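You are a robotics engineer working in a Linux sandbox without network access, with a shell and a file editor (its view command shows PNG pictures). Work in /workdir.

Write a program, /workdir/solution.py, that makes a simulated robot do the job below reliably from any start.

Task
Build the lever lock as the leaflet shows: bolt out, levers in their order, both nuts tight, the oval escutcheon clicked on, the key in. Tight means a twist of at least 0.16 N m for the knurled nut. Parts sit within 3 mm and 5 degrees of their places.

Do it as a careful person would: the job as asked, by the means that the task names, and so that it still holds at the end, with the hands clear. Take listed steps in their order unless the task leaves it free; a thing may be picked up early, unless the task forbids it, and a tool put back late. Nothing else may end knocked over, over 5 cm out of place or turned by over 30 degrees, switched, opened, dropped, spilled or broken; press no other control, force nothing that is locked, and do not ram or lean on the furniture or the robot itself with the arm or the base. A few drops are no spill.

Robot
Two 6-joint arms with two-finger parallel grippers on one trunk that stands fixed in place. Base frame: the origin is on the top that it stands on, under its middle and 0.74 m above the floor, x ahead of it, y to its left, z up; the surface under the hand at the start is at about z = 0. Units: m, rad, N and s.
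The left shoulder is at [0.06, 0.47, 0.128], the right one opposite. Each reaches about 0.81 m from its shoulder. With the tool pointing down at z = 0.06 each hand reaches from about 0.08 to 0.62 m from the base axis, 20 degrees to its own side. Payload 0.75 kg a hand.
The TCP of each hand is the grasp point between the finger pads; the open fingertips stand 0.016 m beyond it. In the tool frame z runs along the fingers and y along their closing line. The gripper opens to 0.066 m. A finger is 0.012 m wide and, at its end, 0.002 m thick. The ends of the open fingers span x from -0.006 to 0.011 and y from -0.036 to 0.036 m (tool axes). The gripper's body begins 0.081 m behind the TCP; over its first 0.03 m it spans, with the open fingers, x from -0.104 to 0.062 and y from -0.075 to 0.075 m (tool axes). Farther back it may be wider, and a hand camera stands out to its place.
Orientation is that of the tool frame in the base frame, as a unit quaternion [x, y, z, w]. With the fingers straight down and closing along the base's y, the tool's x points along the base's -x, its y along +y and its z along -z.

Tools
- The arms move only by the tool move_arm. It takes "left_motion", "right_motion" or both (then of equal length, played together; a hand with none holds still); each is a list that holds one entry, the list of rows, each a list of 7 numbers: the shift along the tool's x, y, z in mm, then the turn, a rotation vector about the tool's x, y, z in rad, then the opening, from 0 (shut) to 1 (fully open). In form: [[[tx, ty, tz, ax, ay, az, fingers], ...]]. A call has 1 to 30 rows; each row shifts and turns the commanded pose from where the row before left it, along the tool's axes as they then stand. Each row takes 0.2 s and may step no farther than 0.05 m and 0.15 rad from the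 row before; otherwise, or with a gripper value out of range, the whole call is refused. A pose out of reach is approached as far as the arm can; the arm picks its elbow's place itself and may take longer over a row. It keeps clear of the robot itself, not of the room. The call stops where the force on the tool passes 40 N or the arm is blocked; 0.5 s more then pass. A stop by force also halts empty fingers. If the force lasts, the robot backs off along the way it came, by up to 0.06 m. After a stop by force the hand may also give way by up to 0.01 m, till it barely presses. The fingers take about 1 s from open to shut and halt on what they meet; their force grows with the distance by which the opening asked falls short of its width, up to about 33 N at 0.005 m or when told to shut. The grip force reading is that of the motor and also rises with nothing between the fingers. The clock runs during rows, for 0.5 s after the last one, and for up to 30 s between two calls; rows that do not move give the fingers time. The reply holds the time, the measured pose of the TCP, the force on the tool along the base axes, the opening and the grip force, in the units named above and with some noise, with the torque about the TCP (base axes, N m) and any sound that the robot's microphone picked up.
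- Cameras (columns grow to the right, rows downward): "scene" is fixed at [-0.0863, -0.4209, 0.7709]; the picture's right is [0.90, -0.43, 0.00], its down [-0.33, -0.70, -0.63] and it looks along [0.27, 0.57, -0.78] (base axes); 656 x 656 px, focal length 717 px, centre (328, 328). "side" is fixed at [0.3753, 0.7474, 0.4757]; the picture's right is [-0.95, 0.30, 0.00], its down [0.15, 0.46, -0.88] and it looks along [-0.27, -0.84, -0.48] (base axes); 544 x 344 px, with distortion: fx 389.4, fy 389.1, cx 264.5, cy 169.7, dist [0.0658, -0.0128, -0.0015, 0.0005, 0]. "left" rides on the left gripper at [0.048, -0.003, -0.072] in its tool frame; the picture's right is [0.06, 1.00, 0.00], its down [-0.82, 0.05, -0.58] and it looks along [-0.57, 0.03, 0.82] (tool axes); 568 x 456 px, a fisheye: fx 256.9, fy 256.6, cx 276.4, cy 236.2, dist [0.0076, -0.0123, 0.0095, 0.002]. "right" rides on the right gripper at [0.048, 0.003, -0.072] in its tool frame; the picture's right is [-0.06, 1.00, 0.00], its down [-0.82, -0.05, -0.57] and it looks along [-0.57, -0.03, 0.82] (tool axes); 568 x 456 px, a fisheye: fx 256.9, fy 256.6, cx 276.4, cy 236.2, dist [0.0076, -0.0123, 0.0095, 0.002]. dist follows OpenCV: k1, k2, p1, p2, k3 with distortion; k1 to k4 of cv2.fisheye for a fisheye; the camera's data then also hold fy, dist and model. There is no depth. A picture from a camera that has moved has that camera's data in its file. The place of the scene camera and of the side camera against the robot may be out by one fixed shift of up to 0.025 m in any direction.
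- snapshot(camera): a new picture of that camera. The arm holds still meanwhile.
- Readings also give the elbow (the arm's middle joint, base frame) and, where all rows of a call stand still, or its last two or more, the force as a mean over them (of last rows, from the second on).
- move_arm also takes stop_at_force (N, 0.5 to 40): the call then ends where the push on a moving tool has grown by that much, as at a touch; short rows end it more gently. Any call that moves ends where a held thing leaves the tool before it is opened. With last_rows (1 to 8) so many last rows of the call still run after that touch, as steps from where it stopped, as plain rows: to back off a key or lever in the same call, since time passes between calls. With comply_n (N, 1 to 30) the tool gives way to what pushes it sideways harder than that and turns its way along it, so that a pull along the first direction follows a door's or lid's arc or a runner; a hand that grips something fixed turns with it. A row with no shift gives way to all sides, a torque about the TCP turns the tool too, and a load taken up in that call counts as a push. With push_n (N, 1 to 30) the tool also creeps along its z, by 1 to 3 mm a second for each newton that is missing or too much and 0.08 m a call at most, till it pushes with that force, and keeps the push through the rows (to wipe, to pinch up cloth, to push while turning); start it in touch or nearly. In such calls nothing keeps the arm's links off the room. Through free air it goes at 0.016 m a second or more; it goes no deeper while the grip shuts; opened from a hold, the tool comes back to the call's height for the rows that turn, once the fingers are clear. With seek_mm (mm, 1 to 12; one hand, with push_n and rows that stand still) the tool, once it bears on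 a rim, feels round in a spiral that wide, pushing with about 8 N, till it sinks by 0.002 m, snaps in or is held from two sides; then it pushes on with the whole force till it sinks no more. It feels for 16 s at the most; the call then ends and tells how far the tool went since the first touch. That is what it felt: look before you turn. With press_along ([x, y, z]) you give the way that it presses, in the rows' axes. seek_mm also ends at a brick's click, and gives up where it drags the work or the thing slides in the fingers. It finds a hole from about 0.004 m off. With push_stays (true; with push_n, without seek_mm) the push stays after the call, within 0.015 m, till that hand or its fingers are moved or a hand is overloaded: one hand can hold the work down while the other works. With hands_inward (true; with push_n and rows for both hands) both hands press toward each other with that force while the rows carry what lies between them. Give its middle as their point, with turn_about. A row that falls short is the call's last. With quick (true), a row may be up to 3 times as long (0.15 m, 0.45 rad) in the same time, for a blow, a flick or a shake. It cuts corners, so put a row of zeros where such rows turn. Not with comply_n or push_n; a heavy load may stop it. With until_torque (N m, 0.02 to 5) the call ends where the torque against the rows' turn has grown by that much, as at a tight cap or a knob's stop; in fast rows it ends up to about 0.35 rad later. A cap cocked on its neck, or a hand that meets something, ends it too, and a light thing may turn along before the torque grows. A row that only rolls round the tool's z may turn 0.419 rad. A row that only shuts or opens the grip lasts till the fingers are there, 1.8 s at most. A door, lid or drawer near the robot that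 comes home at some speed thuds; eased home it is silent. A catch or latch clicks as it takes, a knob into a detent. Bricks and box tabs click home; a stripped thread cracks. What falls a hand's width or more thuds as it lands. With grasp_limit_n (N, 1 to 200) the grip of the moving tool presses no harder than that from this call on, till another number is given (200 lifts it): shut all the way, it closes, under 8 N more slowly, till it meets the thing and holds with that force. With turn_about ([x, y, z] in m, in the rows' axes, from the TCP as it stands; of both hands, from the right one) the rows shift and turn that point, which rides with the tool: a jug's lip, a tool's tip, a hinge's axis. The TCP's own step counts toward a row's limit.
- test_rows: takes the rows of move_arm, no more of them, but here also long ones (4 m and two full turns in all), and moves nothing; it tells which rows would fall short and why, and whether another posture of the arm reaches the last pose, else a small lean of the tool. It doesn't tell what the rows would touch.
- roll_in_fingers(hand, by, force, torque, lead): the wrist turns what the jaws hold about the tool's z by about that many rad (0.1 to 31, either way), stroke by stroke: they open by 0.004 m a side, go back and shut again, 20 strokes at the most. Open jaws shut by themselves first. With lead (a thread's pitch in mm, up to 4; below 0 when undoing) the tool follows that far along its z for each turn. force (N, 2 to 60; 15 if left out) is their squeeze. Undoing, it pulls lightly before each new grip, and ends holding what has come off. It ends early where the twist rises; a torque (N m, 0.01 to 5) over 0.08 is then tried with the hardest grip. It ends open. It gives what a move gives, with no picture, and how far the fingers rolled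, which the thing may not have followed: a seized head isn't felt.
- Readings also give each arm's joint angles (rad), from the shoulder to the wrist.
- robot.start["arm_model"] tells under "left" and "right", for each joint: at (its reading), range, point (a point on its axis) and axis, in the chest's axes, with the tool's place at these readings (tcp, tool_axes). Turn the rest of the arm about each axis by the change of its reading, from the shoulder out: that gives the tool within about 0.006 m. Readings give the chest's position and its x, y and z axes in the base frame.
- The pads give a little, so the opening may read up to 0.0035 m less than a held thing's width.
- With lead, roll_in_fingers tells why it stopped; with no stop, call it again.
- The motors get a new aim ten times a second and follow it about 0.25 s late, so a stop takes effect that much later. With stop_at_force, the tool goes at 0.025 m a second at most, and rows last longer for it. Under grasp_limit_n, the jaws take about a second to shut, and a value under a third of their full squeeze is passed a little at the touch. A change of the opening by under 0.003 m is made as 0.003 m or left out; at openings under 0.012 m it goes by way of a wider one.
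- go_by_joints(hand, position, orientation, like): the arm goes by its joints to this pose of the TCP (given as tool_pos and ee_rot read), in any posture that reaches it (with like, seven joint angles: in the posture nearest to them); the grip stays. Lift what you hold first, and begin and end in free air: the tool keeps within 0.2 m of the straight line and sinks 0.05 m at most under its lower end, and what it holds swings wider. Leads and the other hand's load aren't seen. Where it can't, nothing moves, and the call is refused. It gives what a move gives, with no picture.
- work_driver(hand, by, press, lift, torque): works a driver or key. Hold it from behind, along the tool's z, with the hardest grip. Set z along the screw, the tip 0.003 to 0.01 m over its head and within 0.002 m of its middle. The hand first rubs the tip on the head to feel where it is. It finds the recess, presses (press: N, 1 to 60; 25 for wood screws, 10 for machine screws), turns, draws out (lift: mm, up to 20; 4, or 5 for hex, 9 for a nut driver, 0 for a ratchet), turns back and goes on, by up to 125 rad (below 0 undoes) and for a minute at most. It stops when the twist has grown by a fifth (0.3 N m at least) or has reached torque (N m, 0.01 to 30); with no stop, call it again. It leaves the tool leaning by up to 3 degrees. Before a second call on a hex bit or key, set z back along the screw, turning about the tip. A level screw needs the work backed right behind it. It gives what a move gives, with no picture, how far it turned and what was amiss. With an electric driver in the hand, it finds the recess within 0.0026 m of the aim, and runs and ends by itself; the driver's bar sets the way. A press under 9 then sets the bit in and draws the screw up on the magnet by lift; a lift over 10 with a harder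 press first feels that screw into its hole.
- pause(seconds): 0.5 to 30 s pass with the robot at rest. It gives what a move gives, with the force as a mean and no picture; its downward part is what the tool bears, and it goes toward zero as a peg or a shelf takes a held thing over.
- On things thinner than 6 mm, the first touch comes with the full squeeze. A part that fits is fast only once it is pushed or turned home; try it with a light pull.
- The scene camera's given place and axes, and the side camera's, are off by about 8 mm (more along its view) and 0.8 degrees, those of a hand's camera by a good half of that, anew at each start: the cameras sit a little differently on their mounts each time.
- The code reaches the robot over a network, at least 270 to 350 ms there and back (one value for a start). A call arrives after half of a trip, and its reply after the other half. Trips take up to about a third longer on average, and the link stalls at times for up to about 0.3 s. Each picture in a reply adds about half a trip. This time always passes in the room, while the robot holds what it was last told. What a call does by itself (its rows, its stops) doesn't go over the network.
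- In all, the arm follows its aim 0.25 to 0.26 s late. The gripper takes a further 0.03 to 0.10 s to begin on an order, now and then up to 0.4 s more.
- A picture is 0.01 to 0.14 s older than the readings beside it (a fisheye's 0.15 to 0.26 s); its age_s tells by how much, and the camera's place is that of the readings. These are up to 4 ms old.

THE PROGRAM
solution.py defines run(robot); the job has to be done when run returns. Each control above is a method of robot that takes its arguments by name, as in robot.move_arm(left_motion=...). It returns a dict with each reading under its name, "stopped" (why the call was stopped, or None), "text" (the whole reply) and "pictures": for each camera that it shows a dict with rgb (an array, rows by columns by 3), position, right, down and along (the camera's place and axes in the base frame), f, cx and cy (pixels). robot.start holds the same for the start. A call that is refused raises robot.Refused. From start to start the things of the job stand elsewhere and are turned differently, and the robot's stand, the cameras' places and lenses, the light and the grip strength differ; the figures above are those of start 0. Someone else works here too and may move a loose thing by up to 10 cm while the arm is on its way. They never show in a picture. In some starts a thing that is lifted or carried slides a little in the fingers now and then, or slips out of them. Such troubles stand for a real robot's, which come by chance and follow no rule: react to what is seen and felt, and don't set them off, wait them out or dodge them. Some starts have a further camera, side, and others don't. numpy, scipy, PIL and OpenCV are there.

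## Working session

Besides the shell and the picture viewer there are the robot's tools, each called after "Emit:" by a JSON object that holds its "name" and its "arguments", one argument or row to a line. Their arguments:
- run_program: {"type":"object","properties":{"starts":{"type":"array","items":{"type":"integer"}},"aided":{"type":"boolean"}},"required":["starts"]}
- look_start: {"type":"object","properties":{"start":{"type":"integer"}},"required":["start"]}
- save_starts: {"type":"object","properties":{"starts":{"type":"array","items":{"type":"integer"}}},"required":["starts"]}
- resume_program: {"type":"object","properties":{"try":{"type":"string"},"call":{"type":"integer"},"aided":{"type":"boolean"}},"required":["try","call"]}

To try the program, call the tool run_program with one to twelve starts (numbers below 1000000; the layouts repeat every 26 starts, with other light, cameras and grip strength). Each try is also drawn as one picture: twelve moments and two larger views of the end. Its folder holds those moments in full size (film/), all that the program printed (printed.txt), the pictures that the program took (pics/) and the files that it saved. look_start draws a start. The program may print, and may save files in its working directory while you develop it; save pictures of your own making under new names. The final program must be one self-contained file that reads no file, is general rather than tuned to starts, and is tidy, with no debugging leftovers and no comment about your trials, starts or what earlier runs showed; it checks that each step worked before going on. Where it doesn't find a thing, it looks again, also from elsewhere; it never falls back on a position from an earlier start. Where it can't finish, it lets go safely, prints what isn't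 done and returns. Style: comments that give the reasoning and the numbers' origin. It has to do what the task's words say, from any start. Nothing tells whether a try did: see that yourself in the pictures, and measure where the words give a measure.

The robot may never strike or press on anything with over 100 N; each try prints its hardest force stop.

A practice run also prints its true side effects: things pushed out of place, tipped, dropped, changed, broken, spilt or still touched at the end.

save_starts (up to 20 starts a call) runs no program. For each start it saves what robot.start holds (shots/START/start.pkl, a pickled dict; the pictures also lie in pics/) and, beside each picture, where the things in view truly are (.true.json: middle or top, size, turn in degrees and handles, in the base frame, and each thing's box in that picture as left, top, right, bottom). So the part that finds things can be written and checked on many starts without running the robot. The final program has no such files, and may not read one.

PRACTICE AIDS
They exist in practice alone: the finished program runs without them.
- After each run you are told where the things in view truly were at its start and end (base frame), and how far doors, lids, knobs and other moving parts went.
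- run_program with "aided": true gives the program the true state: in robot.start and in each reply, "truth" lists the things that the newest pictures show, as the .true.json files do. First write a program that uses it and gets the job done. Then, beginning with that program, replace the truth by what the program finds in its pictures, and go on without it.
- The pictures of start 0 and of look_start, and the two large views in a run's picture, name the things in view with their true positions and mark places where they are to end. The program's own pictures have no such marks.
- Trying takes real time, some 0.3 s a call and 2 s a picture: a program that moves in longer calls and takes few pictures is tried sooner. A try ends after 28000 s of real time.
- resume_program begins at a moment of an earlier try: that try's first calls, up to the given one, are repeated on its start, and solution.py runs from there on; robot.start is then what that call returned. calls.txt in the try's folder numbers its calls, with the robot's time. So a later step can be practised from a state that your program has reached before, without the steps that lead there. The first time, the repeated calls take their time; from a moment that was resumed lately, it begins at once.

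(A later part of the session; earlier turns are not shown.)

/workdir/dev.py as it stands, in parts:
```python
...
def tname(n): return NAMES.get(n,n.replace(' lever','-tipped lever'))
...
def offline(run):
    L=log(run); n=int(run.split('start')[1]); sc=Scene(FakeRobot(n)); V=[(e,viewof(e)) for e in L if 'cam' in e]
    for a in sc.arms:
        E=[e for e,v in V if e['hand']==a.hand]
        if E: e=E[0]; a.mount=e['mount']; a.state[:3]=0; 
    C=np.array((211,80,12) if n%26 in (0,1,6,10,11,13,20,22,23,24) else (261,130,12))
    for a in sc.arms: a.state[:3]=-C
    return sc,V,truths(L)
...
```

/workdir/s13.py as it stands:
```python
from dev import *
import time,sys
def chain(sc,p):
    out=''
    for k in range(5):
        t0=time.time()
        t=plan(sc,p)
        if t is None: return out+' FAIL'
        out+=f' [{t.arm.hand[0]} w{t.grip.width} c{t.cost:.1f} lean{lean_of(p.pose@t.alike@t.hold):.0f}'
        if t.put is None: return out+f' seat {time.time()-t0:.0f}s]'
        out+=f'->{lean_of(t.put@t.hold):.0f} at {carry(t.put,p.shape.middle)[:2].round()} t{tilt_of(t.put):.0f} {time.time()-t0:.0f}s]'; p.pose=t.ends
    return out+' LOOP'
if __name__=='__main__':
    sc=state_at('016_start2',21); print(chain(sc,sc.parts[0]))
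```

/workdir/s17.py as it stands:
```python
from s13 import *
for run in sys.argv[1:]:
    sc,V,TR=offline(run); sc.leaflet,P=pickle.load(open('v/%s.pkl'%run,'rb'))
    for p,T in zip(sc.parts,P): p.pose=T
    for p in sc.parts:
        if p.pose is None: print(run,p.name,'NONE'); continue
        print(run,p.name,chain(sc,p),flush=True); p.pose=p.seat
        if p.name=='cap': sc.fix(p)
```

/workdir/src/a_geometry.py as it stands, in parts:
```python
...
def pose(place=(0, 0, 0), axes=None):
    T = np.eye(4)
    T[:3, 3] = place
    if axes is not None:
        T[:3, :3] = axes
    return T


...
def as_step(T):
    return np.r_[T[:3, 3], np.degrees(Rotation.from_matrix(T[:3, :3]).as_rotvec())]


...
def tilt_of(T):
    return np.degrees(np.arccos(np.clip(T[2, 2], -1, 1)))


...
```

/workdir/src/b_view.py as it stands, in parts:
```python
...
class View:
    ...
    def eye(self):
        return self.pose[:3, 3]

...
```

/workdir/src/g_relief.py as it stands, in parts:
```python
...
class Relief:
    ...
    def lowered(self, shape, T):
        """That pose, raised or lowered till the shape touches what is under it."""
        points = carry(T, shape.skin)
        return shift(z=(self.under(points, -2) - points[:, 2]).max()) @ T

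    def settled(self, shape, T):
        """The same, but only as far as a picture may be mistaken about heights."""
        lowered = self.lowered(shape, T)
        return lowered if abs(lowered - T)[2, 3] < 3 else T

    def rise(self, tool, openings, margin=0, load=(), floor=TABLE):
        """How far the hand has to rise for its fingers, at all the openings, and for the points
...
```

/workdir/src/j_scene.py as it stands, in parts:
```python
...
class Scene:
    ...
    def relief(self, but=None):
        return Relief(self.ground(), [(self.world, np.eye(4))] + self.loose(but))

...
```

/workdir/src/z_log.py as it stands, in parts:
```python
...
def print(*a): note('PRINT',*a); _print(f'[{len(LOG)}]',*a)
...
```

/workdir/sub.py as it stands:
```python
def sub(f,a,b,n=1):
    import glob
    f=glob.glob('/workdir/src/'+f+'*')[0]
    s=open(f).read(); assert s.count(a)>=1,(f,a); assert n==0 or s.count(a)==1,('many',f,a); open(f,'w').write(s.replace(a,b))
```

```bash
cd /workdir && cat src/h_search.py src/j_scene.py
```

```text
# --------------------------------------------------------------------------------------
# Searching: what stands out from the bare board and table, and which part lies there how
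# --------------------------------------------------------------------------------------

def beyond_board(points):
    x, y = points[..., 0], points[..., 1]
    return np.maximum.reduce([BOARD[0] - x, x - BOARD[1], BOARD[2] - y, y - BOARD[3]])


# Places all over the work area, 2 mm apart, at half the height of a part that lies there.
SPOTS = grid(np.arange(-240, 290, 2.0), np.arange(-440, 380, 2.0), [6]).reshape(410, 265, 3)
SPOTS[..., 2] += TABLE * (beyond_board(SPOTS) > 0)

# Colours as logarithms of brightness, red / green and green / blue, against the grey table:
# the usual value and its spread, as measured in hand pictures under many lights.
WOOD, GLARE = np.array([0, 0.15, 0.18]), np.array([0.55, 0, -0.04])
PAINT = (0.35, 0.2, 0.17)
COLOURS = {"red": ((0.1, 0.62, 0.02), PAINT), "white": (GLARE, PAINT), "blue": ((0.03, -0.3, -0.44), PAINT),
           "black": ((-0.4, 0.03, 0), PAINT), "green": ((-0.08, -0.52, 0.38), PAINT), "purple": ((0.1, 0.34, -0.53), PAINT),
           "steel": ((0.3, 0, -0.04), (0.7, 0.1, 0.12)), "blued": ((-0.25, 0, -0.07), (0.7, 0.08, 0.09)),
           "brass": ((-0.05, 0.15, 0.48), (0.5, 0.12, 0.16))}


def likeness(colour, name):
    """From 0 to 1. Glare washes a paint out in part, and brass altogether."""
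    usual, spread = COLOURS[name]
    return np.max([(1 - 0.6 * wash) * np.exp(-(((colour - usual - wash * (GLARE - usual)) / spread) ** 2).sum(-1))
                   for wash in ((0, 0.33, 0.66, 1) if name == "brass" else (0, 0.3))], axis=0)


def silhouette(view, things):
    covered = np.zeros_like(view.free)
    for shape, T in things:
        for prism in shape.prisms:
            pixels = np.round(16 * np.clip(view.project(carry(T, prism.corners)), -999, 1999)).astype(np.int32)
            n = len(pixels) // 2
            for face in [pixels[n:]] + [pixels[[i, (i + 1) % n, (i + 1) % n + n, i + n]] for i in range(n)]:
                cv2.fillPoly(covered, [face], 1, shift=4)
    return covered


class Foreground:
    """For each pixel of a view: its colour, how much it stands out from the bare ground
    (0 to 1), and whether it shows a place at which a loose part could be."""

    def __init__(self, view, ground):
        height, width = view.free.shape
        pixels = grid(np.arange(width), np.arange(height), [0]).reshape(height, width, 3)[..., :2]
        upper, lower = (view.on_level(pixels, z) for z in (0, TABLE))
        board = beyond_board(upper) < 0
        near = (view.free > 0) & (np.linalg.norm(lower - view.eye, axis=2) < 2.2 * (view.eye[2] - TABLE))
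        self.open = near.copy()
        for z in (TABLE + 1, 0, 15, 30, 50, 70, 95, 120, 150):
            cells = np.clip(view.on_level(pixels, z)[..., :2] - Relief.CORNER, 0, (859, 1239)).astype(int)
            self.open &= (ground[cells[..., 1], cells[..., 0]] < z) | (board & (z < 0))
        light = np.log(view.smoothed + 8)
        colour = np.dstack([light.mean(2), light[..., 0] - light[..., 1], light[..., 1] - light[..., 2]])
        surfaces = [(self.open & board, WOOD), (self.open & ~board & (beyond_board(lower) > 0), 0 * WOOD)]
        most, own = max(surfaces, key=lambda surface: surface[0].sum())
        self.colour = colour = colour - (np.median(colour[most], axis=0) - own).astype(np.float32)
        differences, wide = [], (int(560 / view.eye[2] ** 0.5),) * 2
        for surface, bare in surfaces:
            bare = np.median(colour[surface], axis=0) if surface.sum() > 3000 else bare
            # Shadows are soft, so the bare ground's colour is the local mean of what is like it.
            for limits in ((0.5, 0.08, 0.12), (0.2, 0.05, 0.07), (0.12, 0.04, 0.05)):
                like = (surface & (np.abs(colour - bare) < limits).all(2))[..., None].astype(np.float32)
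                total, count = (cv2.blur(cv2.blur(image, wide), wide) for image in (colour * like, like))
                bare = (total + 0.01 * bare) / (count[..., None] + 0.01)
            off = (colour - bare) / (0.25, 0.05, 0.06)
            off[..., 0] = np.maximum(off[..., 0], -0.55 * off[..., 0])      # darker may be a shadow
            differences.append((off ** 2).sum(2))
        # Along the board's edge, either ground will do, and so will the wood of its dark side.
        side = (((colour - WOOD) / (1.5, 0.1, 0.12)) ** 2).sum(2) + 9 * (colour[..., 0] > WOOD[0] + 0.15)
        edge = (beyond_board(upper) > -4) & (np.minimum(beyond_board(upper), beyond_board(lower)) < 4)
        difference = np.where(edge, np.minimum.reduce([*differences, side]), np.where(board, *differences))
        self.stands_out = (difference ** 2 / (difference ** 2 + 1)).astype(np.float32)
        # The board's own edges would speak for any long, thin part, so they are not counted.
        self.view = copy.copy(view)
        self.view.free, self.view.maps = view.free.copy(), {}
        for z, level in ((0, upper), (TABLE, lower)):
            self.view.free[(np.abs(beyond_board(level)) < (view.eye[2] - z) / 130) & ((z == 0) | ~board)] = 0


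def top_view(foregrounds, things):
    """The foregrounds laid together over SPOTS, without the things that are known: how much
    each spot stands out, and its colour."""
    total, colour, count = 0, 0, 1e-3
    for foreground in foregrounds:
        view = foreground.view
        unknown = (foreground.open & (widen(silhouette(view, things), 2) == 0)).astype(np.float32)
        pixels = view.project(SPOTS)
        weight = view.sample(unknown, pixels) * unit(view.eye - SPOTS)[..., 2] ** 3
        total = total + weight * view.sample(foreground.stands_out, pixels)
        colour = colour + weight[..., None] * view.sample(foreground.colour, pixels)
        count = count + weight
    return total / (count + 0.05), colour / count[..., None]


def find_leaflet(views):
    """The middle and direction of the leaflet's foot. Of all places for it, this is the one at
    which its white margin is the most brighter than what lies just outside."""
    def contrast(poses, inner, outer):
        total = 0
        for view in views:
            light = np.log(view.smoothed.min(2) + 8)
            a, b = (view.project(np.array([carry(T, points) for T in poses])) for points in (inner, outer))
            total = total + (np.clip(view.sample(light, a) - view.sample(light, b), -0.4, 0.4)
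                             * view.is_free(a) * view.is_free(b)).sum(1)
        return total

    def placed(x, y, yaw):
        return shift(x, y, TABLE) @ turn(Z, yaw)

    slope = unit((LEAFLET[0], 0, LEAFLET[2]))
    foot = grid([0], np.arange(-150, 151, 10), [0])
    feet = grid(np.arange(130, 290, 2), [0], np.arange(-15, 15.1, 0.75))
    x, _, yaw = feet[contrast([placed(*place) for place in feet], foot + 4 * slope, foot - 4 * X).argmax()]
    sides = np.array([up * slope + side * LEAFLET[1] / 2 * Y for up in range(5, 100, 5) for side in (1, -1)])
    inward = -np.sign(sides * Y)
    feet = [(*carry(placed(x, 0, yaw), along * Y)[:2], yaw) for along in range(-130, 131, 2)]
    return feet[contrast([placed(*place) for place in feet], sides + 4 * inward, sides - 4 * inward).argmax()]


def candidates(part, stands_out, colour, count):
    """The spots that look most like the part's mark."""
    size = np.clip(np.ptp(part.shape.corners[:, :2], axis=0).min() / 6, 2.5, 12)
    merit = cv2.GaussianBlur((stands_out * likeness(colour, part.colour)).astype(np.float32), (0, 0), size)
    merit -= 0.5 * cv2.GaussianBlur(merit, (0, 0), 3 * size)
    peaks = np.argwhere((merit == widen(merit, 9)) & (merit > 0.04))
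    spots = [SPOTS[i, j] for i, j in sorted(peaks, key=lambda peak: -merit[tuple(peak)])[:count]]
    # Standing in its holder, the key is too thin and too tall to show in a view from the top.
    return [np.r_[HOLDER, 40.0]] * (part.name == "key") + spots


def postures(part, spot, relief):
    """The ways in which the part may lie at the spot, in groups of (how far it may be tilted from
    them, poses): flat in each of its rests, or leaning on the board's edge."""
    at_edge = abs(beyond_board(spot)) < np.ptp(part.shape.corners, axis=0).max() / 2 + 5
    edge = np.cross(Z, [beyond_board(spot + way) - beyond_board(spot) for way in (X, Y, Z)])
    levels = relief.under(spot + grid([-12, 0, 12], [-12, 0, 12], [0]), 2)
    levels = {*levels[levels < 42], *((0.0, TABLE) if at_edge else ())} or {TABLE}      # higher is the robot
    for rest in part.rests[part.name == "key":]:        # the key cannot stand on its tip
        turns = [turn(Z, yaw) @ rest for yaw in range(0, 360 // (len(part.alike) if abs(rest[2, 2]) > 0.95 else 1), 10)]
        for level in levels:
            yield 1, [part.lying(turned, spot, level) for turned in turns]
        if at_edge:
            yield 6, [part.lying(turn(edge, lean) @ turned, spot, TABLE) for turned in turns for lean in (9, 20, 31)]


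def leanings(part, T, relief):
    """Poses like that one in which the part leans, whichever way, on what is under it."""
    middle = pose(carry(T, part.shape.middle))
    return [relief.lowered(part.shape, middle @ turn(turn(Z, way)[:3, 0], lean) @ turn(Z, yaw) @ inverse(middle) @ T)
            for way, lean, yaw in grid(range(0, 360, 45), (10, 22, 35), (-10, 0, 10))]


def in_holder(part, T):
    return part.name == "key" and T is not None and np.linalg.norm(T[:2, 3] - HOLDER) < 10 and tilt_of(T) < 10


def unrest(part, T, relief):
    """By how many mm the part would be sunk into what is under it, or hang in the air."""
    points = carry(T, part.shape.skin)
    clear = points[:, 2] - relief.under(points, 2)
    sunk, hanging = (relief.under(points, -2) - points[:, 2]).max(), clear.min()
    if tilt_of(part.nearest_rest(T)) > 6:
        # A leaning part has to touch something higher up, too.
        hanging = max(hanging, clear[points[:, 2] - clear > points[:, 2].min() + 2].min(initial=6))
    return max(sunk - 1, 0) + max(hanging - 1, 0)


def rate(part, found, foregrounds, relief, things):
    """Rates a fit by its edges, by how much more its silhouette stands out than a narrow ring
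    round it, by the colour at its mark, by stray edges on its plain faces, and by whether the
    part could rest like that. A part rates 0.65 to 1.2, an empty place below 0.45."""
    inside, outside, colours, strays = [], [], [np.full(10, 0.3)], [np.zeros(40)]
    mark = Shape([Prism(box(-7, 7, -7, 7), -3, 0, rims="t")]), found.pose @ pose(part.mark)
    for foreground in foregrounds:
        view = foreground.view
        own = silhouette(view, [(part.shape, found.pose)])
        ring = (widen(own, 5) > widen(own, 1)) & (silhouette(view, things) == 0)
        inside.append(foreground.stands_out[(own > 0) & foreground.open])
        outside.append(foreground.stands_out[ring & foreground.open])
        colours.append(likeness(foreground.colour[(own & silhouette(view, [mark]) > 0) & foreground.open], part.colour))
        index, pixels, _, _ = view.outline(part.shape, found.pose)
        pixels, drawn = np.round(pixels).astype(np.int32), 1 - own
        drawn[pixels[:, 1], pixels[:, 0]] = 1
        if part.shape.painted[index].any():     # what painted lines enclose may be patterned
            cv2.fillConvexPoly(drawn, cv2.convexHull(pixels[part.shape.painted[index]]), 1)
        strays.append(view.edge_maps(0).max(0)[(widen(drawn, 3) == 0) & (view.free > 0)] / 255)
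    inside, outside, colour, stray = (sum(map(np.sum, values)) / max(sum(map(len, values)), 1)
                                      for values in (inside, outside, colours, strays))
    found.rating = found.support + 0.5 * (inside - outside - stray) - 2 * max(0.25 - colour, 0)
    if not in_holder(part, found.pose):
        found.rating -= 0.04 * unrest(part, found.pose, relief)
    return found


def examine(part, spot, foregrounds, relief, things, hints):
    """Rated fits of the part at the spot, best first. `hints` are poses at which it was seen."""
    around = spot + grid([-20, 0, 20], [-20, 0, 20], [0])
    clear = [(f.view.sample(np.float32(f.open), f.view.project(around)).mean() ** 3 / np.linalg.norm(f.view.eye - spot) ** 2, f)
             for f in foregrounds]
    best = max(quality for quality, _ in clear)
    foregrounds = [f for quality, f in sorted(clear, key=lambda item: -item[0])[:3] if quality >= 0.15 * best]
    views = [f.view for f in foregrounds]
    things = [(shape, T) for shape, T in things if np.linalg.norm(carry(T, shape.corners) - spot, axis=1).min() < 100]

    def rated(T, tilt):
        cov = doubt((4, 4, 1 + 0.3 * tilt, tilt, tilt, 6), pose(part.shape.middle, T[:3, :3].T))
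        return rate(part, fit(part.shape, T, views, cov, (5, 4, 3, 2, 1.5), others=things), foregrounds, relief, things)

    def best_of(groups, radius):
        guesses = []
        for tilt, poses in groups:
            slid = [slide(views[:2], part.shape, T, radius) for T in poses]
            slid = [(score - 0.02 * unrest(part, T, relief), T, tilt) for score, T in slid]
            guesses += sorted(slid, key=lambda guess: -guess[0])[:3]
        return [rated(T, tilt) for _, T, tilt in sorted(guesses, key=lambda guess: -guess[0])[:12]]

    fits = best_of(postures(part, spot, relief), np.clip(np.ptp(part.shape.corners, axis=0)[:2].min() / 4 + 9, 12, 24))
    if part.name == "key" and np.linalg.norm(spot[:2] - HOLDER) < 15:       # the holder's slot takes it one way only
        fits.append(rated(shift(*HOLDER), 1.5))
    if part.upset:
        likeliest = []
        for T in hints + [found.pose for found in sorted(fits, key=lambda found: -found.support)]:
            if all(max(part.apart(T, other)) > 15 for other in likeliest):
                likeliest.append(T)
        fits += [rated(T, 6) for T in hints] + best_of([(6, leanings(part, T, relief)) for T in likeliest[:3]], 12)
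    return sorted(fits, key=lambda found: -found.rating)

# --------------------------------------------------------------------------------------
# The scene: what is known of the table, and how the hand cameras keep it up to date
# --------------------------------------------------------------------------------------

# Hand poses in the base frame from which the case is looked for, and at which a hand waits.
STATIONS = {"left": [(260, 130, 200, 0), (300, 200, 230, -50), (230, 60, 250, 0)],
            "right": [(270, -180, 220, 90), (220, -130, 240, 70), (330, -130, 240, 110)]}
PARKS = {"left": (320, 430, 200), "right": (320, -430, 200)}

# The robot's own pole and shoulders, as round steps: place in the base frame, radius, height.
STANDS = [((0, 0), 52, 45), ((0, 0), 33, 92), ((0, 0), 20, 900),
          *(((60, y), radius, height) for y in (470, -470) for radius, height in [(112, -4), (66, 70), (45, 170)])]


def downward(x, y, z, yaw=0, pitch=0):
    return shift(x, y, z) @ turn(Z, yaw) @ turn(Y, pitch) @ DOWN


class Scene:
    def __init__(self, robot):
        self.robot = robot
        self.arms = self.left, self.right = Arm(robot, "left"), Arm(robot, "right")
        self.parts = kit()
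        self.fixtures = Shape(fixture_prisms())
        self.world = Shape(fixture_prisms() + board_prisms())
        self.leaflet = None         # its foot's middle and direction
        self.parked = set()

    def loose(self, but=None):
        return [(part.shape, part.pose) for part in self.parts if part.pose is not None and part is not but]

    def things(self, but=None):
        """All that may hide a part."""
        return [(self.fixtures, np.eye(4))] + self.loose(but)

    def ground(self):
        """The heights of the table, of the robot's pole and shoulders, and of the leaflet."""
        ground = np.full(Relief.CELLS.shape[:2], TABLE, np.float32)
        base = np.average([arm.state[:2] for arm in self.arms], 0, [1 / np.diag(arm.cov)[:2] ** 2 for arm in self.arms])
        for place, radius, height in STANDS:
            cv2.circle(ground, tuple(int(c) for c in base + place - Relief.CORNER), radius, height, -1)
        if self.leaflet is not None:
            x, y, yaw = self.leaflet
            behind, along = ((Relief.CELLS - (x, y)) @ turn(Z, yaw)[:2, :2]).transpose(2, 0, 1)
            height = np.minimum((behind + 2) / LEAFLET[0], 1) * LEAFLET[2] * (np.abs(along) < LEAFLET[1] / 2 + 8)
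            ground = np.maximum(ground, TABLE + height)
        return ground.astype(np.float32)

    def relief(self, but=None):
        return Relief(self.ground(), [(self.world, np.eye(4))] + self.loose(but))

    def park(self, arm):
        if arm not in self.parked:
            target = pose(arm.state[:3]) @ downward(*PARKS[arm.hand])
            if arm.mount is None:   # it starts high above everything
                arm.reach(target)
            else:
                self.move(arm, target)
            self.parked.add(arm)

    def use(self, arm):
        """Only one hand at a time is over the board."""
        self.park(self.right if arm is self.left else self.left)
        self.parked.discard(arm)

    def move(self, arm, target):
        self.carry_along(arm)
        load = carry(inverse(arm.hold), arm.held.shape.points[::3]) if arm.held else ()
        path = route(arm, target, self.relief(arm.held), load)
        if path is None:
            raise NoWay("no clear way for the %s hand" % arm.hand)
        if not arm.follow(path):
            raise Trouble("the %s hand was stopped on its way" % arm.hand)

    def travel(self, arm, target):
        self.use(arm)
        self.move(arm, target)

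    def find_case(self, arm):
        """First bearings for an arm: its fingers tell how its camera sits, the case where it is."""
        self.use(arm)
        best = 0
        for station in STATIONS[arm.hand]:
            arm.reach(pose(arm.state[:3]) @ downward(*station))
            view = arm.snapshot()
            fingers = find_fingers(view, arm.chain.forward(arm.q), arm.opening)
            if fingers.support > best:
                best, arm.mount = fingers.support, inverse(fingers.pose) @ view.pose
            if best < 0.85 and station != STATIONS[arm.hand][-1]:
                continue
            # The case is the one large blue-green thing on the table.
            spots = grid(np.arange(50, 480, 4), np.arange(-250, 400, 4), [24]).reshape(-1, 108, 3) + arm.state[:3]
            pixels = arm.place(view).project(spots)
            red, green, _ = view.sample(view.smoothed, pixels).transpose(2, 0, 1)
            teal = np.clip((green - red) / (green + red + 20), -0.1, 0.2) * view.is_free(pixels)
            teal = cv2.blur(teal, (23, 29)) - cv2.blur(teal, (41, 47))
            arm.state[:2] -= spots.reshape(-1, 3)[teal.argmax(), :2]
            view.pose = arm.tool @ arm.mount
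            case = Shape(case_prisms())
            guesses = sweep(view, case, [shift(z=z) @ turn(Z, a) for z in (-15, 0, 15) for a in range(-8, 9, 2)], 36, 3)
            cov = arm.doubts()[1]
            found = max((fit(self.world, T @ shift(*nudge), [view], cov, (8, 6, 4, 3, 2, 1.5), np.eye(4))
                         for _, T in guesses for nudge in ((0, 0), (3, 3), (-3, -3))), key=lambda f: f.support)
            if found.support > 0.55:
                arm.learn(view, found)
                return view
        raise Trouble("the case was not found")

    def look(self, arm):
        """A picture from where the hand is; the case and the board in it tell where that is."""
        view = arm.place(arm.snapshot())
        self.carry_along(arm)
        others, cov = self.loose(), arm.doubts()[1]
        found = fit(self.world, np.eye(4), [view], cov, (6, 4, 3, 2, 1.5), others=others)
        if found.support < 0.7 and found.count > 40:
            # The board can slide, and a fit can lock on to the wrong side of a wall: look farther afield.
            starts = sweep(view, self.world, [shift(z=z) for z in (-4, 0, 4)], 16, others=others, keep=3)
            wide = arm.doubts(UPSET)[1]
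            rival = max((fit(self.world, T, [view], wide, prior=np.eye(4), others=others) for _, T in starts),
                        key=lambda f: f.support, default=found)
            if rival.support > max(found.support + 0.04, 0.46) + 6 / found.count:
                arm.cov, found = arm.cov + UPSET, rival
        if found.support > 0.4 + 4 / max(found.count, 1):
            arm.learn(view, found)
            self.carry_along(arm)
        return view

    def carry_along(self, arm):
        if arm.held:
            arm.held.pose = arm.tool @ inverse(arm.hold)

    def track(self, part, views, guess, sigmas, radius=12):
        """Fits a part near where it is expected; `sigmas` tell how near, in the world's axes."""
        others, middle = self.things(part), pose(part.shape.middle)
        cov = doubt(sigmas, middle @ pose(axes=guess[:3, :3].T))
        turns = [guess @ middle @ turn(guess[2, :3], a * sigmas[5]) @ inverse(middle) for a in (-1, 0, 1)]
        starts = [guess] + [T for _, T in sweep(views[-1], part.shape, turns, radius, others=others, keep=2)]
        return max((fit(part.shape, T, views, cov, prior=guess, others=others) for T in starts), key=lambda f: f.support)

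    def fix(self, part):
        """Makes a seated part one of the fixed things by which the hands take their bearings."""
        prisms = [prism.moved(part.seat) for prism in part.shape.prisms]
        self.fixtures, self.world = Shape(self.fixtures.prisms + prisms), Shape(self.world.prisms + prisms)
        part.pose = None
```

```bash
cd /workdir && python3 - <<'E'
from sub import sub
sub('k_', "for brink in [np.eye(4)] + part.brinks * (tilt_of(rest) < 1):", "for brink in [np.eye(4)] + (part.brinks if tilt_of(rest) < 1 else []):")
E
(timeout 560 python3 s17.py 014_start13 014_start15 > o1 2>&1 & timeout 560 python3 s17.py 014_start18 014_start19 > o2 2>&1; wait; cat o1 o2)
```

```text
014_start13 spring comb  [l w44 c9.2 lean0 seat 0s]
014_start13 ward block  [l w22 c4.5 lean27->40 at [ 90. -20.] t0 1s] [l w48 c7.7 lean0 seat 0s]
014_start13 bolt  [l w26 c9.1 lean0 seat 0s]
014_start13 red lever  [l w33.0 c7.8 lean0 seat 0s]
014_start13 white lever  [l w27.2 c7.7 lean0 seat 0s]
014_start13 blue lever  [l w30.1 c8.1 lean20 seat 0s]
014_start13 black lever  [l w35.0 c7.5 lean0 seat 0s]
014_start13 green lever  [l w28.6 c17.1 lean10 seat 0s]
014_start13 purple lever  [l w31.6 c7.5 lean0 seat 0s]
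014_start13 cap  [l w40 c7.2 lean0 seat 0s]
014_start13 nut  [r w23.4 c0.5 lean0->0 at [  -5. -105.] t0 7s] [l w23.4 c7.9 lean0 seat 1s]
014_start13 nut  [r w23.4 c0.5 lean0->0 at [  -5. -105.] t0 10s] [l w23.4 c7.9 lean0 seat 0s]
014_start13 escutcheon  [l w33 c8.7 lean0 seat 0s]
014_start13 key  [r w28 c11.6 lean15 seat 0s]
014_start15 spring comb  [l w44 c8.4 lean0 seat 0s]
014_start15 ward block  [l w48 c1.1 lean18->15 at [ 90. -90.] t0 2s] [l w48 c6.9 lean0 seat 0s]
014_start15 bolt  [r w26 c0.6 lean2->10 at [  90. -189.] t0 2s] [l w26 c7.7 lean0 seat 0s]
014_start15 red lever  [l w33.0 c7.3 lean0 seat 0s]
014_start15 white lever  [l w27.2 c7.0 lean0 seat 0s]
014_start15 blue lever  [l w30.1 c7.0 lean0 seat 0s]
014_start15 black lever  [l w35.0 c7.0 lean0 seat 0s]
014_start15 green lever  [l w22 c19.5 lean20 seat 0s]
014_start15 purple lever  [l w31.6 c7.0 lean0 seat 0s]
014_start15 cap  [l w40 c6.5 lean0 seat 0s]
014_start15 nut  [r w23.4 c0.5 lean0->0 at [  -5. -105.] t0 10s] [l w23.4 c7.1 lean0 seat 1s]
014_start15 nut  [r w23.4 c2.8 lean42->52 at [  -5. -105.] t0 3s] [l w23.4 c7.1 lean0 seat 0s]
014_start15 escutcheon  [l w33 c7.9 lean0 seat 0s]
014_start15 key  [l w28 c11.5 lean23 seat 0s]
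014_start18 spring comb  [l w44 c8.7 lean0 seat 0s]
014_start18 ward block  [l w48 c7.2 lean0 seat 0s]
014_start18 bolt  [r w40 c0.5 lean0->0 at [  90. -189.] t0 2s] [l w26 c8.2 lean0 seat 0s]
014_start18 red lever  [l w33.0 c7.7 lean0 seat 0s]
014_start18 white lever  FAIL
014_start18 blue lever  [l w30.1 c8.9 lean0 seat 0s]
014_start18 black lever  [l w35.0 c7.4 lean0 seat 0s]
014_start18 green lever  [l w22 c20.3 lean20 seat 0s]
014_start18 purple lever  [l w31.6 c8.9 lean0 seat 0s]
014_start18 cap  [l w40 c6.9 lean0 seat 0s]
014_start18 nut  [r w23.4 c0.5 lean0->0 at [  -5. -105.] t0 11s] [l w23.4 c7.4 lean0 seat 1s]
014_start18 nut  [r w23.4 c0.5 lean0->0 at [  -5. -105.] t0 10s] [l w23.4 c7.4 lean0 seat 1s]
014_start18 escutcheon  [l w33 c8.2 lean0 seat 0s]
014_start18 key  [l w28 c11.9 lean23 seat 0s]
014_start19 spring comb  [l w44 c8.5 lean0 seat 0s]
014_start19 ward block  [l w48 c6.9 lean0 seat 0s]
014_start19 bolt  [r w40 c0.8 lean8->8 at [  90. -189.] t0 2s] [l w26 c7.9 lean0 seat 0s]
014_start19 red lever  [l w33.0 c7.4 lean0 seat 0s]
014_start19 white lever  [l w27.2 c7.1 lean0 seat 0s]
014_start19 blue lever  [l w30.1 c7.1 lean0 seat 0s]
014_start19 black lever  [l w35.0 c7.1 lean0 seat 0s]
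014_start19 green lever  [l w22 c19.2 lean20 seat 0s]
014_start19 purple lever  [l w31.6 c7.1 lean0 seat 0s]
014_start19 cap  [l w40 c6.6 lean0 seat 0s]
014_start19 nut  [r w23.4 c0.5 lean0->0 at [  -5. -105.] t0 13s] [l w23.4 c7.1 lean0 seat 1s]
014_start19 nut  [r w23.4 c0.5 lean0->0 at [  -5. -105.] t0 13s] [l w23.4 c7.1 lean0 seat 1s]
014_start19 escutcheon  [l w33 c8.0 lean0 seat 0s]
014_start19 key  [l w28 c11.6 lean23 seat 0s]
```

```bash
cd /workdir && cat > t.py <<'E'
from s13 import *
run='014_start18'
sc,V,TR=offline(run); sc.leaflet,P=pickle.load(open('v/%s.pkl'%run,'rb'))
for p,T in zip(sc.parts,P): p.pose=T
for p in sc.parts[3:9]:
    r=sc.relief(p); print(p.name,as_step(p.pose),(r.lowered(p.shape,p.pose)-p.pose)[2,3], TR[tname(p.name)])
for p in sc.parts[:4]: p.pose=p.seat
p=sc.parts[4]
r=sc.relief(p); T=r.settled(p.shape,p.pose); print(as_step(T))
for g in p.grips[:3]:
    print([ round(r.rise(T@h,(g.width-2,g.width+10),1)+g.clear,1) for h in g.holds])
E
python3 t.py
```

```text
red lever [ 67.44 124.37  10.8    0.     0.     0.07] -0.7952079630133575 [(array([ 67., 146.,  11.]), 0.0, 0)]
white lever [  30.85 -147.06   -1.81    0.      0.      0.24] 25.78698203064397 [(array([-80., 146.,  11.]), 0.0, 0)]
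blue lever [ -9.01 224.87  11.03   0.    -0.     0.18] -1.0300817974665257 [(array([ -7., 251.,  11.]), 0.0, 0)]
black lever [ 67.66 231.17   9.78  -0.    -0.     0.32] 0.22030678409847226 [(array([ 66., 251.,  11.]), 0.0, 0)]
green lever [-84.36 224.9   10.85  -0.     0.    -0.02] -0.8531238345243093 [(array([-81., 251.,  11.]), 0.0, 0)]
purple lever [ -9.54 119.42  11.78  -0.    -0.     0.01] -1.7849588029118202 [(array([ -8., 146.,  11.]), 0.0, 0)]
[  30.85 -147.06   -1.81    0.      0.      0.24]
[np.float64(17.5), np.float64(9.7), np.float64(9.3), np.float64(9.3), np.float64(7.9), np.float64(7.9), np.float64(7.7), np.float64(7.7), np.float64(7.3), np.float64(7.3), np.float64(8.1), np.float64(8.1), np.float64(8.8), np.float64(8.8), np.float64(9.3), np.float64(9.3), np.float64(9.7), np.float64(9.7)]
[np.float64(11.5), np.float64(9.7), np.float64(9.3), np.float64(9.3), np.float64(8.8), np.float64(8.8), np.float64(8.1), np.float64(8.1), np.float64(7.3), np.float64(7.3), np.float64(8.1), np.float64(8.1), np.float64(9.6), np.float64(10.3), np.float64(11.6), np.float64(15.4), np.float64(13.8), np.float64(17.3)]
[np.float64(15.2), np.float64(13.9), np.float64(14.1), np.float64(15.3), np.float64(13.7), np.float64(14.5), np.float64(14.0), np.float64(13.8), np.float64(13.3), np.float64(13.3), np.float64(12.6), np.float64(12.8), np.float64(12.2), np.float64(11.3), np.float64(10.8), np.float64(10.6), np.float64(9.7), np.float64(10.1)]
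```

```bash
cd /workdir && cat > t.py <<'E'
from s13 import *
for run in ['014_start13','014_start15','014_start19','014_start20','014_start21']:
    sc,V,TR=offline(run); sc.leaflet,P=pickle.load(open('v/%s.pkl'%run,'rb'))
    for p,T in zip(sc.parts,P): p.pose=T
    out=[]
    for p in sc.parts:
        if p.pose is None: continue
        r=sc.relief(p); L=r.lowered(p.shape,p.pose); out.append(f"{p.name[:5]} z{p.pose[2,3]:.1f}->{L[2,3]:.1f} t{tilt_of(p.pose):.0f}")
    print(run,' | '.join(out))
    print(TR['oval escutcheon'],TR['lock cap'],TR['six-lever key'])
E
python3 t.py; cat src/f_arm.py
```

```text
014_start13 sprin z1.0->0.0 t0 | ward  z-4.0->-0.3 t20 | bolt z0.9->-0.0 t0 | red l z11.2->10.0 t0 | white z10.6->10.0 t0 | blue  z10.3->10.0 t0 | black z11.5->10.0 t0 | green z10.3->10.0 t0 | purpl z10.7->10.0 t0 | cap z1.1->0.0 t0 | nut z-11.8->-12.0 t0 | nut z2.6->0.0 t0 | escut z10.4->6.6 t0 | key z-0.5->20.5 t0
[(array([-106., -135.,   12.]), 90.0, 0)] [(array([  -5., -150.,    7.]), 0.0, 0)] [(array([ -78., -250.,   42.]), 0.0, 2)]
014_start15 sprin z2.4->0.0 t0 | ward  z0.2->0.6 t5 | bolt z12.2->10.5 t11 | red l z11.1->10.0 t0 | white z10.7->10.0 t0 | blue  z10.3->10.0 t0 | black z10.5->10.0 t0 | green z10.2->10.0 t0 | purpl z10.6->10.0 t0 | cap z1.0->0.0 t0 | nut z0.9->0.0 t0 | nut z0.7->0.7 t94 | escut z10.1->6.6 t0 | key z0.1->0.0 t0
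[(array([-106., -135.,   12.]), 90.0, 0)] [(array([  -5., -150.,    7.]), 0.0, 0)] [(array([ -78., -250.,   42.]), 0.0, 2)]
014_start19 sprin z1.5->0.0 t0 | ward  z-0.2->0.0 t0 | bolt z-6.1->-8.4 t14 | red l z11.1->10.0 t0 | white z10.6->10.0 t0 | blue  z12.2->10.0 t0 | black z11.8->10.0 t0 | green z11.5->10.0 t0 | purpl z11.9->10.0 t0 | cap z1.4->0.0 t0 | nut z0.4->0.0 t0 | nut z0.9->0.0 t0 | escut z9.5->6.6 t0 | key z0.3->20.5 t0
[(array([-106., -135.,   12.]), 90.0, 0)] [(array([  -5., -150.,    7.]), 0.0, 0)] [(array([ -78., -250.,   42.]), 0.0, 2)]
014_start20 sprin z-6.8->-8.1 t90 | ward  z-2.1->-2.9 t22 | bolt z2.1->0.0 t0 | red l z11.0->10.0 t0 | white z10.5->10.0 t0 | blue  z10.7->10.0 t0 | black z10.7->10.0 t0 | green z10.2->10.0 t0 | purpl z10.9->10.0 t0 | cap z1.0->0.0 t0 | nut z-11.1->-12.0 t0 | nut z0.7->0.0 t0 | escut z10.6->6.6 t0 | key z2.4->20.5 t0
[(array([-106., -135.,   12.]), 90.0, 0)] [(array([  -5., -150.,    7.]), 0.0, 0)] [(array([ -78., -250.,   42.]), 0.0, 2)]
014_start21 sprin z-10.4->-12.0 t0 | ward  z-2.0->-1.9 t24 | bolt z-9.7->-12.0 t0 | red l z10.7->10.0 t0 | white z10.4->10.0 t0 | blue  z10.7->10.0 t0 | black z10.4->10.0 t0 | green z10.4->10.0 t0 | purpl z10.9->10.0 t0 | cap z0.9->0.0 t0 | nut z-12.6->-12.0 t0 | nut z0.5->-0.3 t90 | escut z10.5->6.6 t0 | key z0.3->0.0 t0
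[(array([-106., -135.,   12.]), 90.0, 0)] [(array([  -5., -150.,    7.]), 0.0, 0)] [(array([ -78., -250.,   42.]), 0.0, 2)]

# --------------------------------------------------------------------------------------
# An arm: where its tool truly is, and how to get it somewhere in spite of friction
# --------------------------------------------------------------------------------------

# Friction holds a joint until its command is this far ahead (rad); measured by reversing it.
BAND = np.array([6, 9, 7, 2.5, 2, 6]) / 1000
STIFFNESS = np.array([200, 280, 175, 80, 80, 80])       # N m per rad, from pushes on the cap
LEVERAGE = np.array([400, 400, 350, 200, 200, 60])      # mm that the work moves per rad, roughly
WANDER = 0.003                      # the part of a reading's error that changes with posture (rad)
UPSET = np.diag(np.r_[3, 3, 1, [0.006] * 6, [WANDER] * 6] ** 2)     # added doubt when the board is not where expected


class Trouble(Exception):
    """A step did not go as it should."""


class NoWay(Trouble):
    """The hand cannot get there from where it is."""


class Arm:
    """The true joint angles are taken as the readings plus a fixed and a wandering error. A
    Kalman filter learns both, and where the base stands, from every picture of the board."""

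    def __init__(self, robot, hand):
        self.robot, self.hand = robot, hand
        self.chain = Chain(robot.start, hand)
        self.mount = None           # the camera's pose in the tool frame
        self.state = np.r_[0, 0, TABLE, np.zeros(12)]
        self.cov = np.diag(np.r_[30, 30, 3, [0.03] * 6, [WANDER] * 6] ** 2)
        self.band, self.slack = BAND.copy(), np.zeros(6)
        self.fingers = WIDEST       # the opening asked for
        self.held = self.hold = self.width = None       # a part, the tool's pose in its frame, its width
        self.anchor = None          # that pose as it was first seen, or last seen to change
        self.heard = ""
        self.read(robot.start)
        self.q_seen = self.q

    def read(self, reply):
        # The tool's position is given more finely than the angles are, so it refines them.
        q = np.array(reply[self.hand + "_joint angles"])[MOVING]
        T, J = self.chain.jacobian(q)
        self.q = q + np.linalg.pinv(J[:3]) @ (1000 * np.array(reply[self.hand + "_tool_pos"]) - T[:3, 3])
        self.opening = 1000 * reply[self.hand + "_opening"]
        self.heard += str(reply.get("heard") or "")
        return reply

    def fading(self, q):
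        """How much of the wandering error that was seen last still holds at q."""
        apart = (q - self.q_seen) ** 2
        return np.exp(-np.sqrt(apart + 0.2 * apart[:5].sum()) / 0.5)

    def error(self, q):
        return self.state[3:9] + self.fading(q) * self.state[9:]

    def tool_at(self, q):
        return pose(self.state[:3]) @ self.chain.forward(q + self.error(q))

    @property
    def tool(self):
        return self.tool_at(self.q)

    def solve(self, target, near=None, room=1, opening=None):
        """The readings at which the tool is truly at the target, or None. Only the posture with
        the elbow up and the wrist bent down is used. Plans keep well away from limits and
        straight joints, so that corrections, which ask for less `room`, are always possible."""
        chain = self.chain
        target = pose(-self.state[:3]) @ target
        if near is None:
            near = np.array([chain.zero[0], 0.2, 1.4, 0, 1.5, 0])
            T, points, axes = chain.spread(near)
            now, then = T[:3, 3] - points[0], (target @ shift(z=-200))[:3, 3] - points[0]
            near[0] += axes[0, 2] * np.arctan2(cross2(now, then), now[:2] @ then[:2])
            T, _, axes = chain.spread(near)
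            near[5] = axes[5] @ T[:3, 2] * np.radians(yaw_of(inverse(T) @ target))
        q = chain.solve(target, near)
        if q is None:
            return None
        q = q - self.error(q - self.error(q))
        q[5] = np.radians(wrap(np.degrees(q[5])))
        spare = np.minimum(q - chain.limits[:, 0], chain.limits[:, 1] - q).min()
        spares = spare / 0.06, q[2] / 0.4, q[4] / 0.15, (2.3 - abs(q[3])) / 0.4, self.clearance(q, opening) / 8
        return q if min(spares) > room else None

    def clearance(self, q, opening=None):
        """How many mm the hand is from its own shoulder, and the forearm from the trunk, as the
        robot reckons it."""
        tool, joints, _ = self.chain.spread(q)
        points = carry(tool, np.vstack([*both_fingers(FINGER, opening or self.fingers or self.opening), GUARDED]))
        out = np.linalg.norm(points[:, :2] - joints[0, :2], axis=1)
        forearm = np.linalg.norm(np.linspace(joints[2], joints[4], 12)[:, :2], axis=1).min() - 45
        return min(forearm, *(np.maximum(out - radius, points[:, 2] - height).min() for radius, height in SHOULDER))

    def line(self, target, start=None, step=8):
        """Joint angles along the straight line from `start` to the target, or None."""
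        path = [self.q if start is None else start]
        here = self.tool_at(path[0])
        way = as_step(inverse(here) @ target)
        count = int(np.linalg.norm(way) / step) + 1
        for i in range(count):
            path.append(self.solve(here @ as_pose(way * (i + 1) / count), path[-1], 0.1))
            if path[-1] is None or np.abs(path[-1] - path[-2]).max() > 0.6:
                return None
        return path[1:]

    def play(self, commands, **options):
        """Sends the arm through the joint commands, of which the first is the present one.
        Gives whether they ran to their end."""
        poses = [self.chain.forward(command) for command in commands]
        steps = [as_step(inverse(a) @ b) for a, b in zip(poses, poses[1:])]
        rows = [np.r_[step[:3], np.radians(step[3:]), min(self.fingers / WIDEST, 1)].tolist() for step in steps]
        for i in range(0, len(rows), 30):
            reply = self.read(self.robot.move_arm(**{self.hand + "_motion": [rows[i:i + 30]]}, **options))
            if reply["stopped"] or "out of reach" in reply["text"]:
                return False
        return True

    def follow(self, path, stride=30, touching=False, **options):
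        """Moves along a path of joint angles, eased at both ends, `stride` mm a row at most.
        Each moving joint's command runs ahead by its friction band and falls back at the end,
        so that the joint does not creep on. Gives whether the move ran to its end."""
        path = np.array([self.q, *path])
        moving = np.ptp(path, axis=0) * LEVERAGE > 0.12
        path[:, ~moving] = self.q[~moving]
        steps = np.array([gap(*map(self.chain.forward, pair)) for pair in zip(path, path[1:])])
        # A row may turn by 8.6 degrees, which is worth 50 mm of shift.
        covered = np.r_[0, np.cumsum(np.maximum(steps[:, 0], 5.8 * steps[:, 1]) + 1e-6)]
        count = int(1.5 * covered[-1] / stride) + 2
        part = np.linspace(0, 1, count + 1)
        rows = np.column_stack([np.interp(covered[-1] * part ** 2 * (3 - 2 * part), covered, q) for q in path.T])
        ways = np.sign(np.diff(rows, axis=0))
        ahead = rows + self.band * np.vstack([ways[0], ways])
        done = self.play([self.q + self.slack, *ahead, ahead[-1], path[-1]], **options)
        miss = path[-1] - self.q
        if not done:
            self.slack = np.zeros(6)
        elif touching:
            self.slack = miss
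        else:                       # a long move's miss is mostly the command's drift, a short one's friction
            friction = np.interp(covered[-1], (3, 30), (0.65, 0.25))
            self.slack = np.clip(np.where(moving, friction, 1) * miss, -self.band, self.band)
            self.band = np.clip(self.band + 0.1 * np.clip(miss * ways[-1], -0.003, 0.003), 0.4 * BAND, 2 * BAND)
        return done

    def reach(self, target, within=np.inf, **options):
        """Goes straight to the target, and corrects till the readings are `within` mm of it; height
        and turn count half. It stops trying when something is in the way. Gives what is left."""
        miss = np.inf
        for _ in range(4):
            path = self.line(target)
            if path is None:
                raise Trouble("out of the %s arm's reach" % self.hand)
            if not self.follow(path, **options):
                raise Trouble("the %s hand was stopped" % self.hand)
            tool, before = self.tool, miss
            miss = np.linalg.norm([*(tool - target)[:3, 3] * (1, 1, 0.5), 0.5 * gap(tool, target)[1]])
            if miss < within or miss > max(0.8 * before, 2.5):
                break
        return miss

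    def push(self, newtons):
        """How far the joints' commands have to be ahead for the tool to push straight down. As the
        joints are not equally soft, a command straight below it would also shove it sideways."""
        return -self.chain.jacobian(self.q)[1][2] * newtons / 1000 / STIFFNESS

    def press(self, newtons):
        start, command = self.q + self.slack, self.q + self.push(newtons)
        done = self.play([*np.linspace(start, command, 5), command, command, command])
        self.slack = (command - self.q) * done

    def grip(self, opening):
        self.fingers = float(np.clip(opening, 0, WIDEST))
        self.play([self.q + self.slack] * 4)

    @property
    def holds(self):
        """Whether the part is still between the pads, which give by up to 3.5 mm."""
        return self.held is not None and abs(self.opening + 1 - self.width) < 5

    def snapshot(self):
        return View(self.robot.snapshot(camera=self.hand)["pictures"][self.hand])

    def place(self, view):
        """Gives a picture just taken its camera's pose in the world."""
        view.pose = self.tool @ self.mount
        blank_fingers(view, self.tool, self.opening)
        return view

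    def doubts(self, extra=0):
        """Brings the filter to the present posture. Gives how the world seems to move with each
        of the filter's unknowns, and the covariance of that seeming pose."""
        fade = np.r_[np.ones(9), self.fading(self.q)]
        self.state, self.q_seen = fade * self.state, self.q
        self.cov = np.outer(fade, fade) * self.cov + np.diag(WANDER ** 2 * (1 - fade ** 2))
        _, points, axes = self.chain.spread(self.q + self.error(self.q))
        twists = np.vstack([np.cross(points + self.state[:3], axes).T, np.degrees(axes.T)])
        H = -np.c_[np.eye(6, 3), twists, twists]
        return H, H @ (self.cov + extra) @ H.T + doubt((0.1, 0.1, 0.1, 0.05, 0.05, 0.05), self.tool)

    def learn(self, view, world):
        """Takes in a fit of the world's fixed things to a picture just taken."""
        H, cov = self.doubts()
        gain = self.cov @ H.T @ np.linalg.inv(cov)
        self.cov = self.cov - gain @ (cov - world.cov) @ gain.T
        camera = inverse(world.pose) @ view.pose
        for _ in range(2):          # twice, as large first errors are not linear
            self.state = self.state + gain @ as_step(self.tool @ self.mount @ inverse(camera))
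        view.pose = self.tool @ self.mount
```

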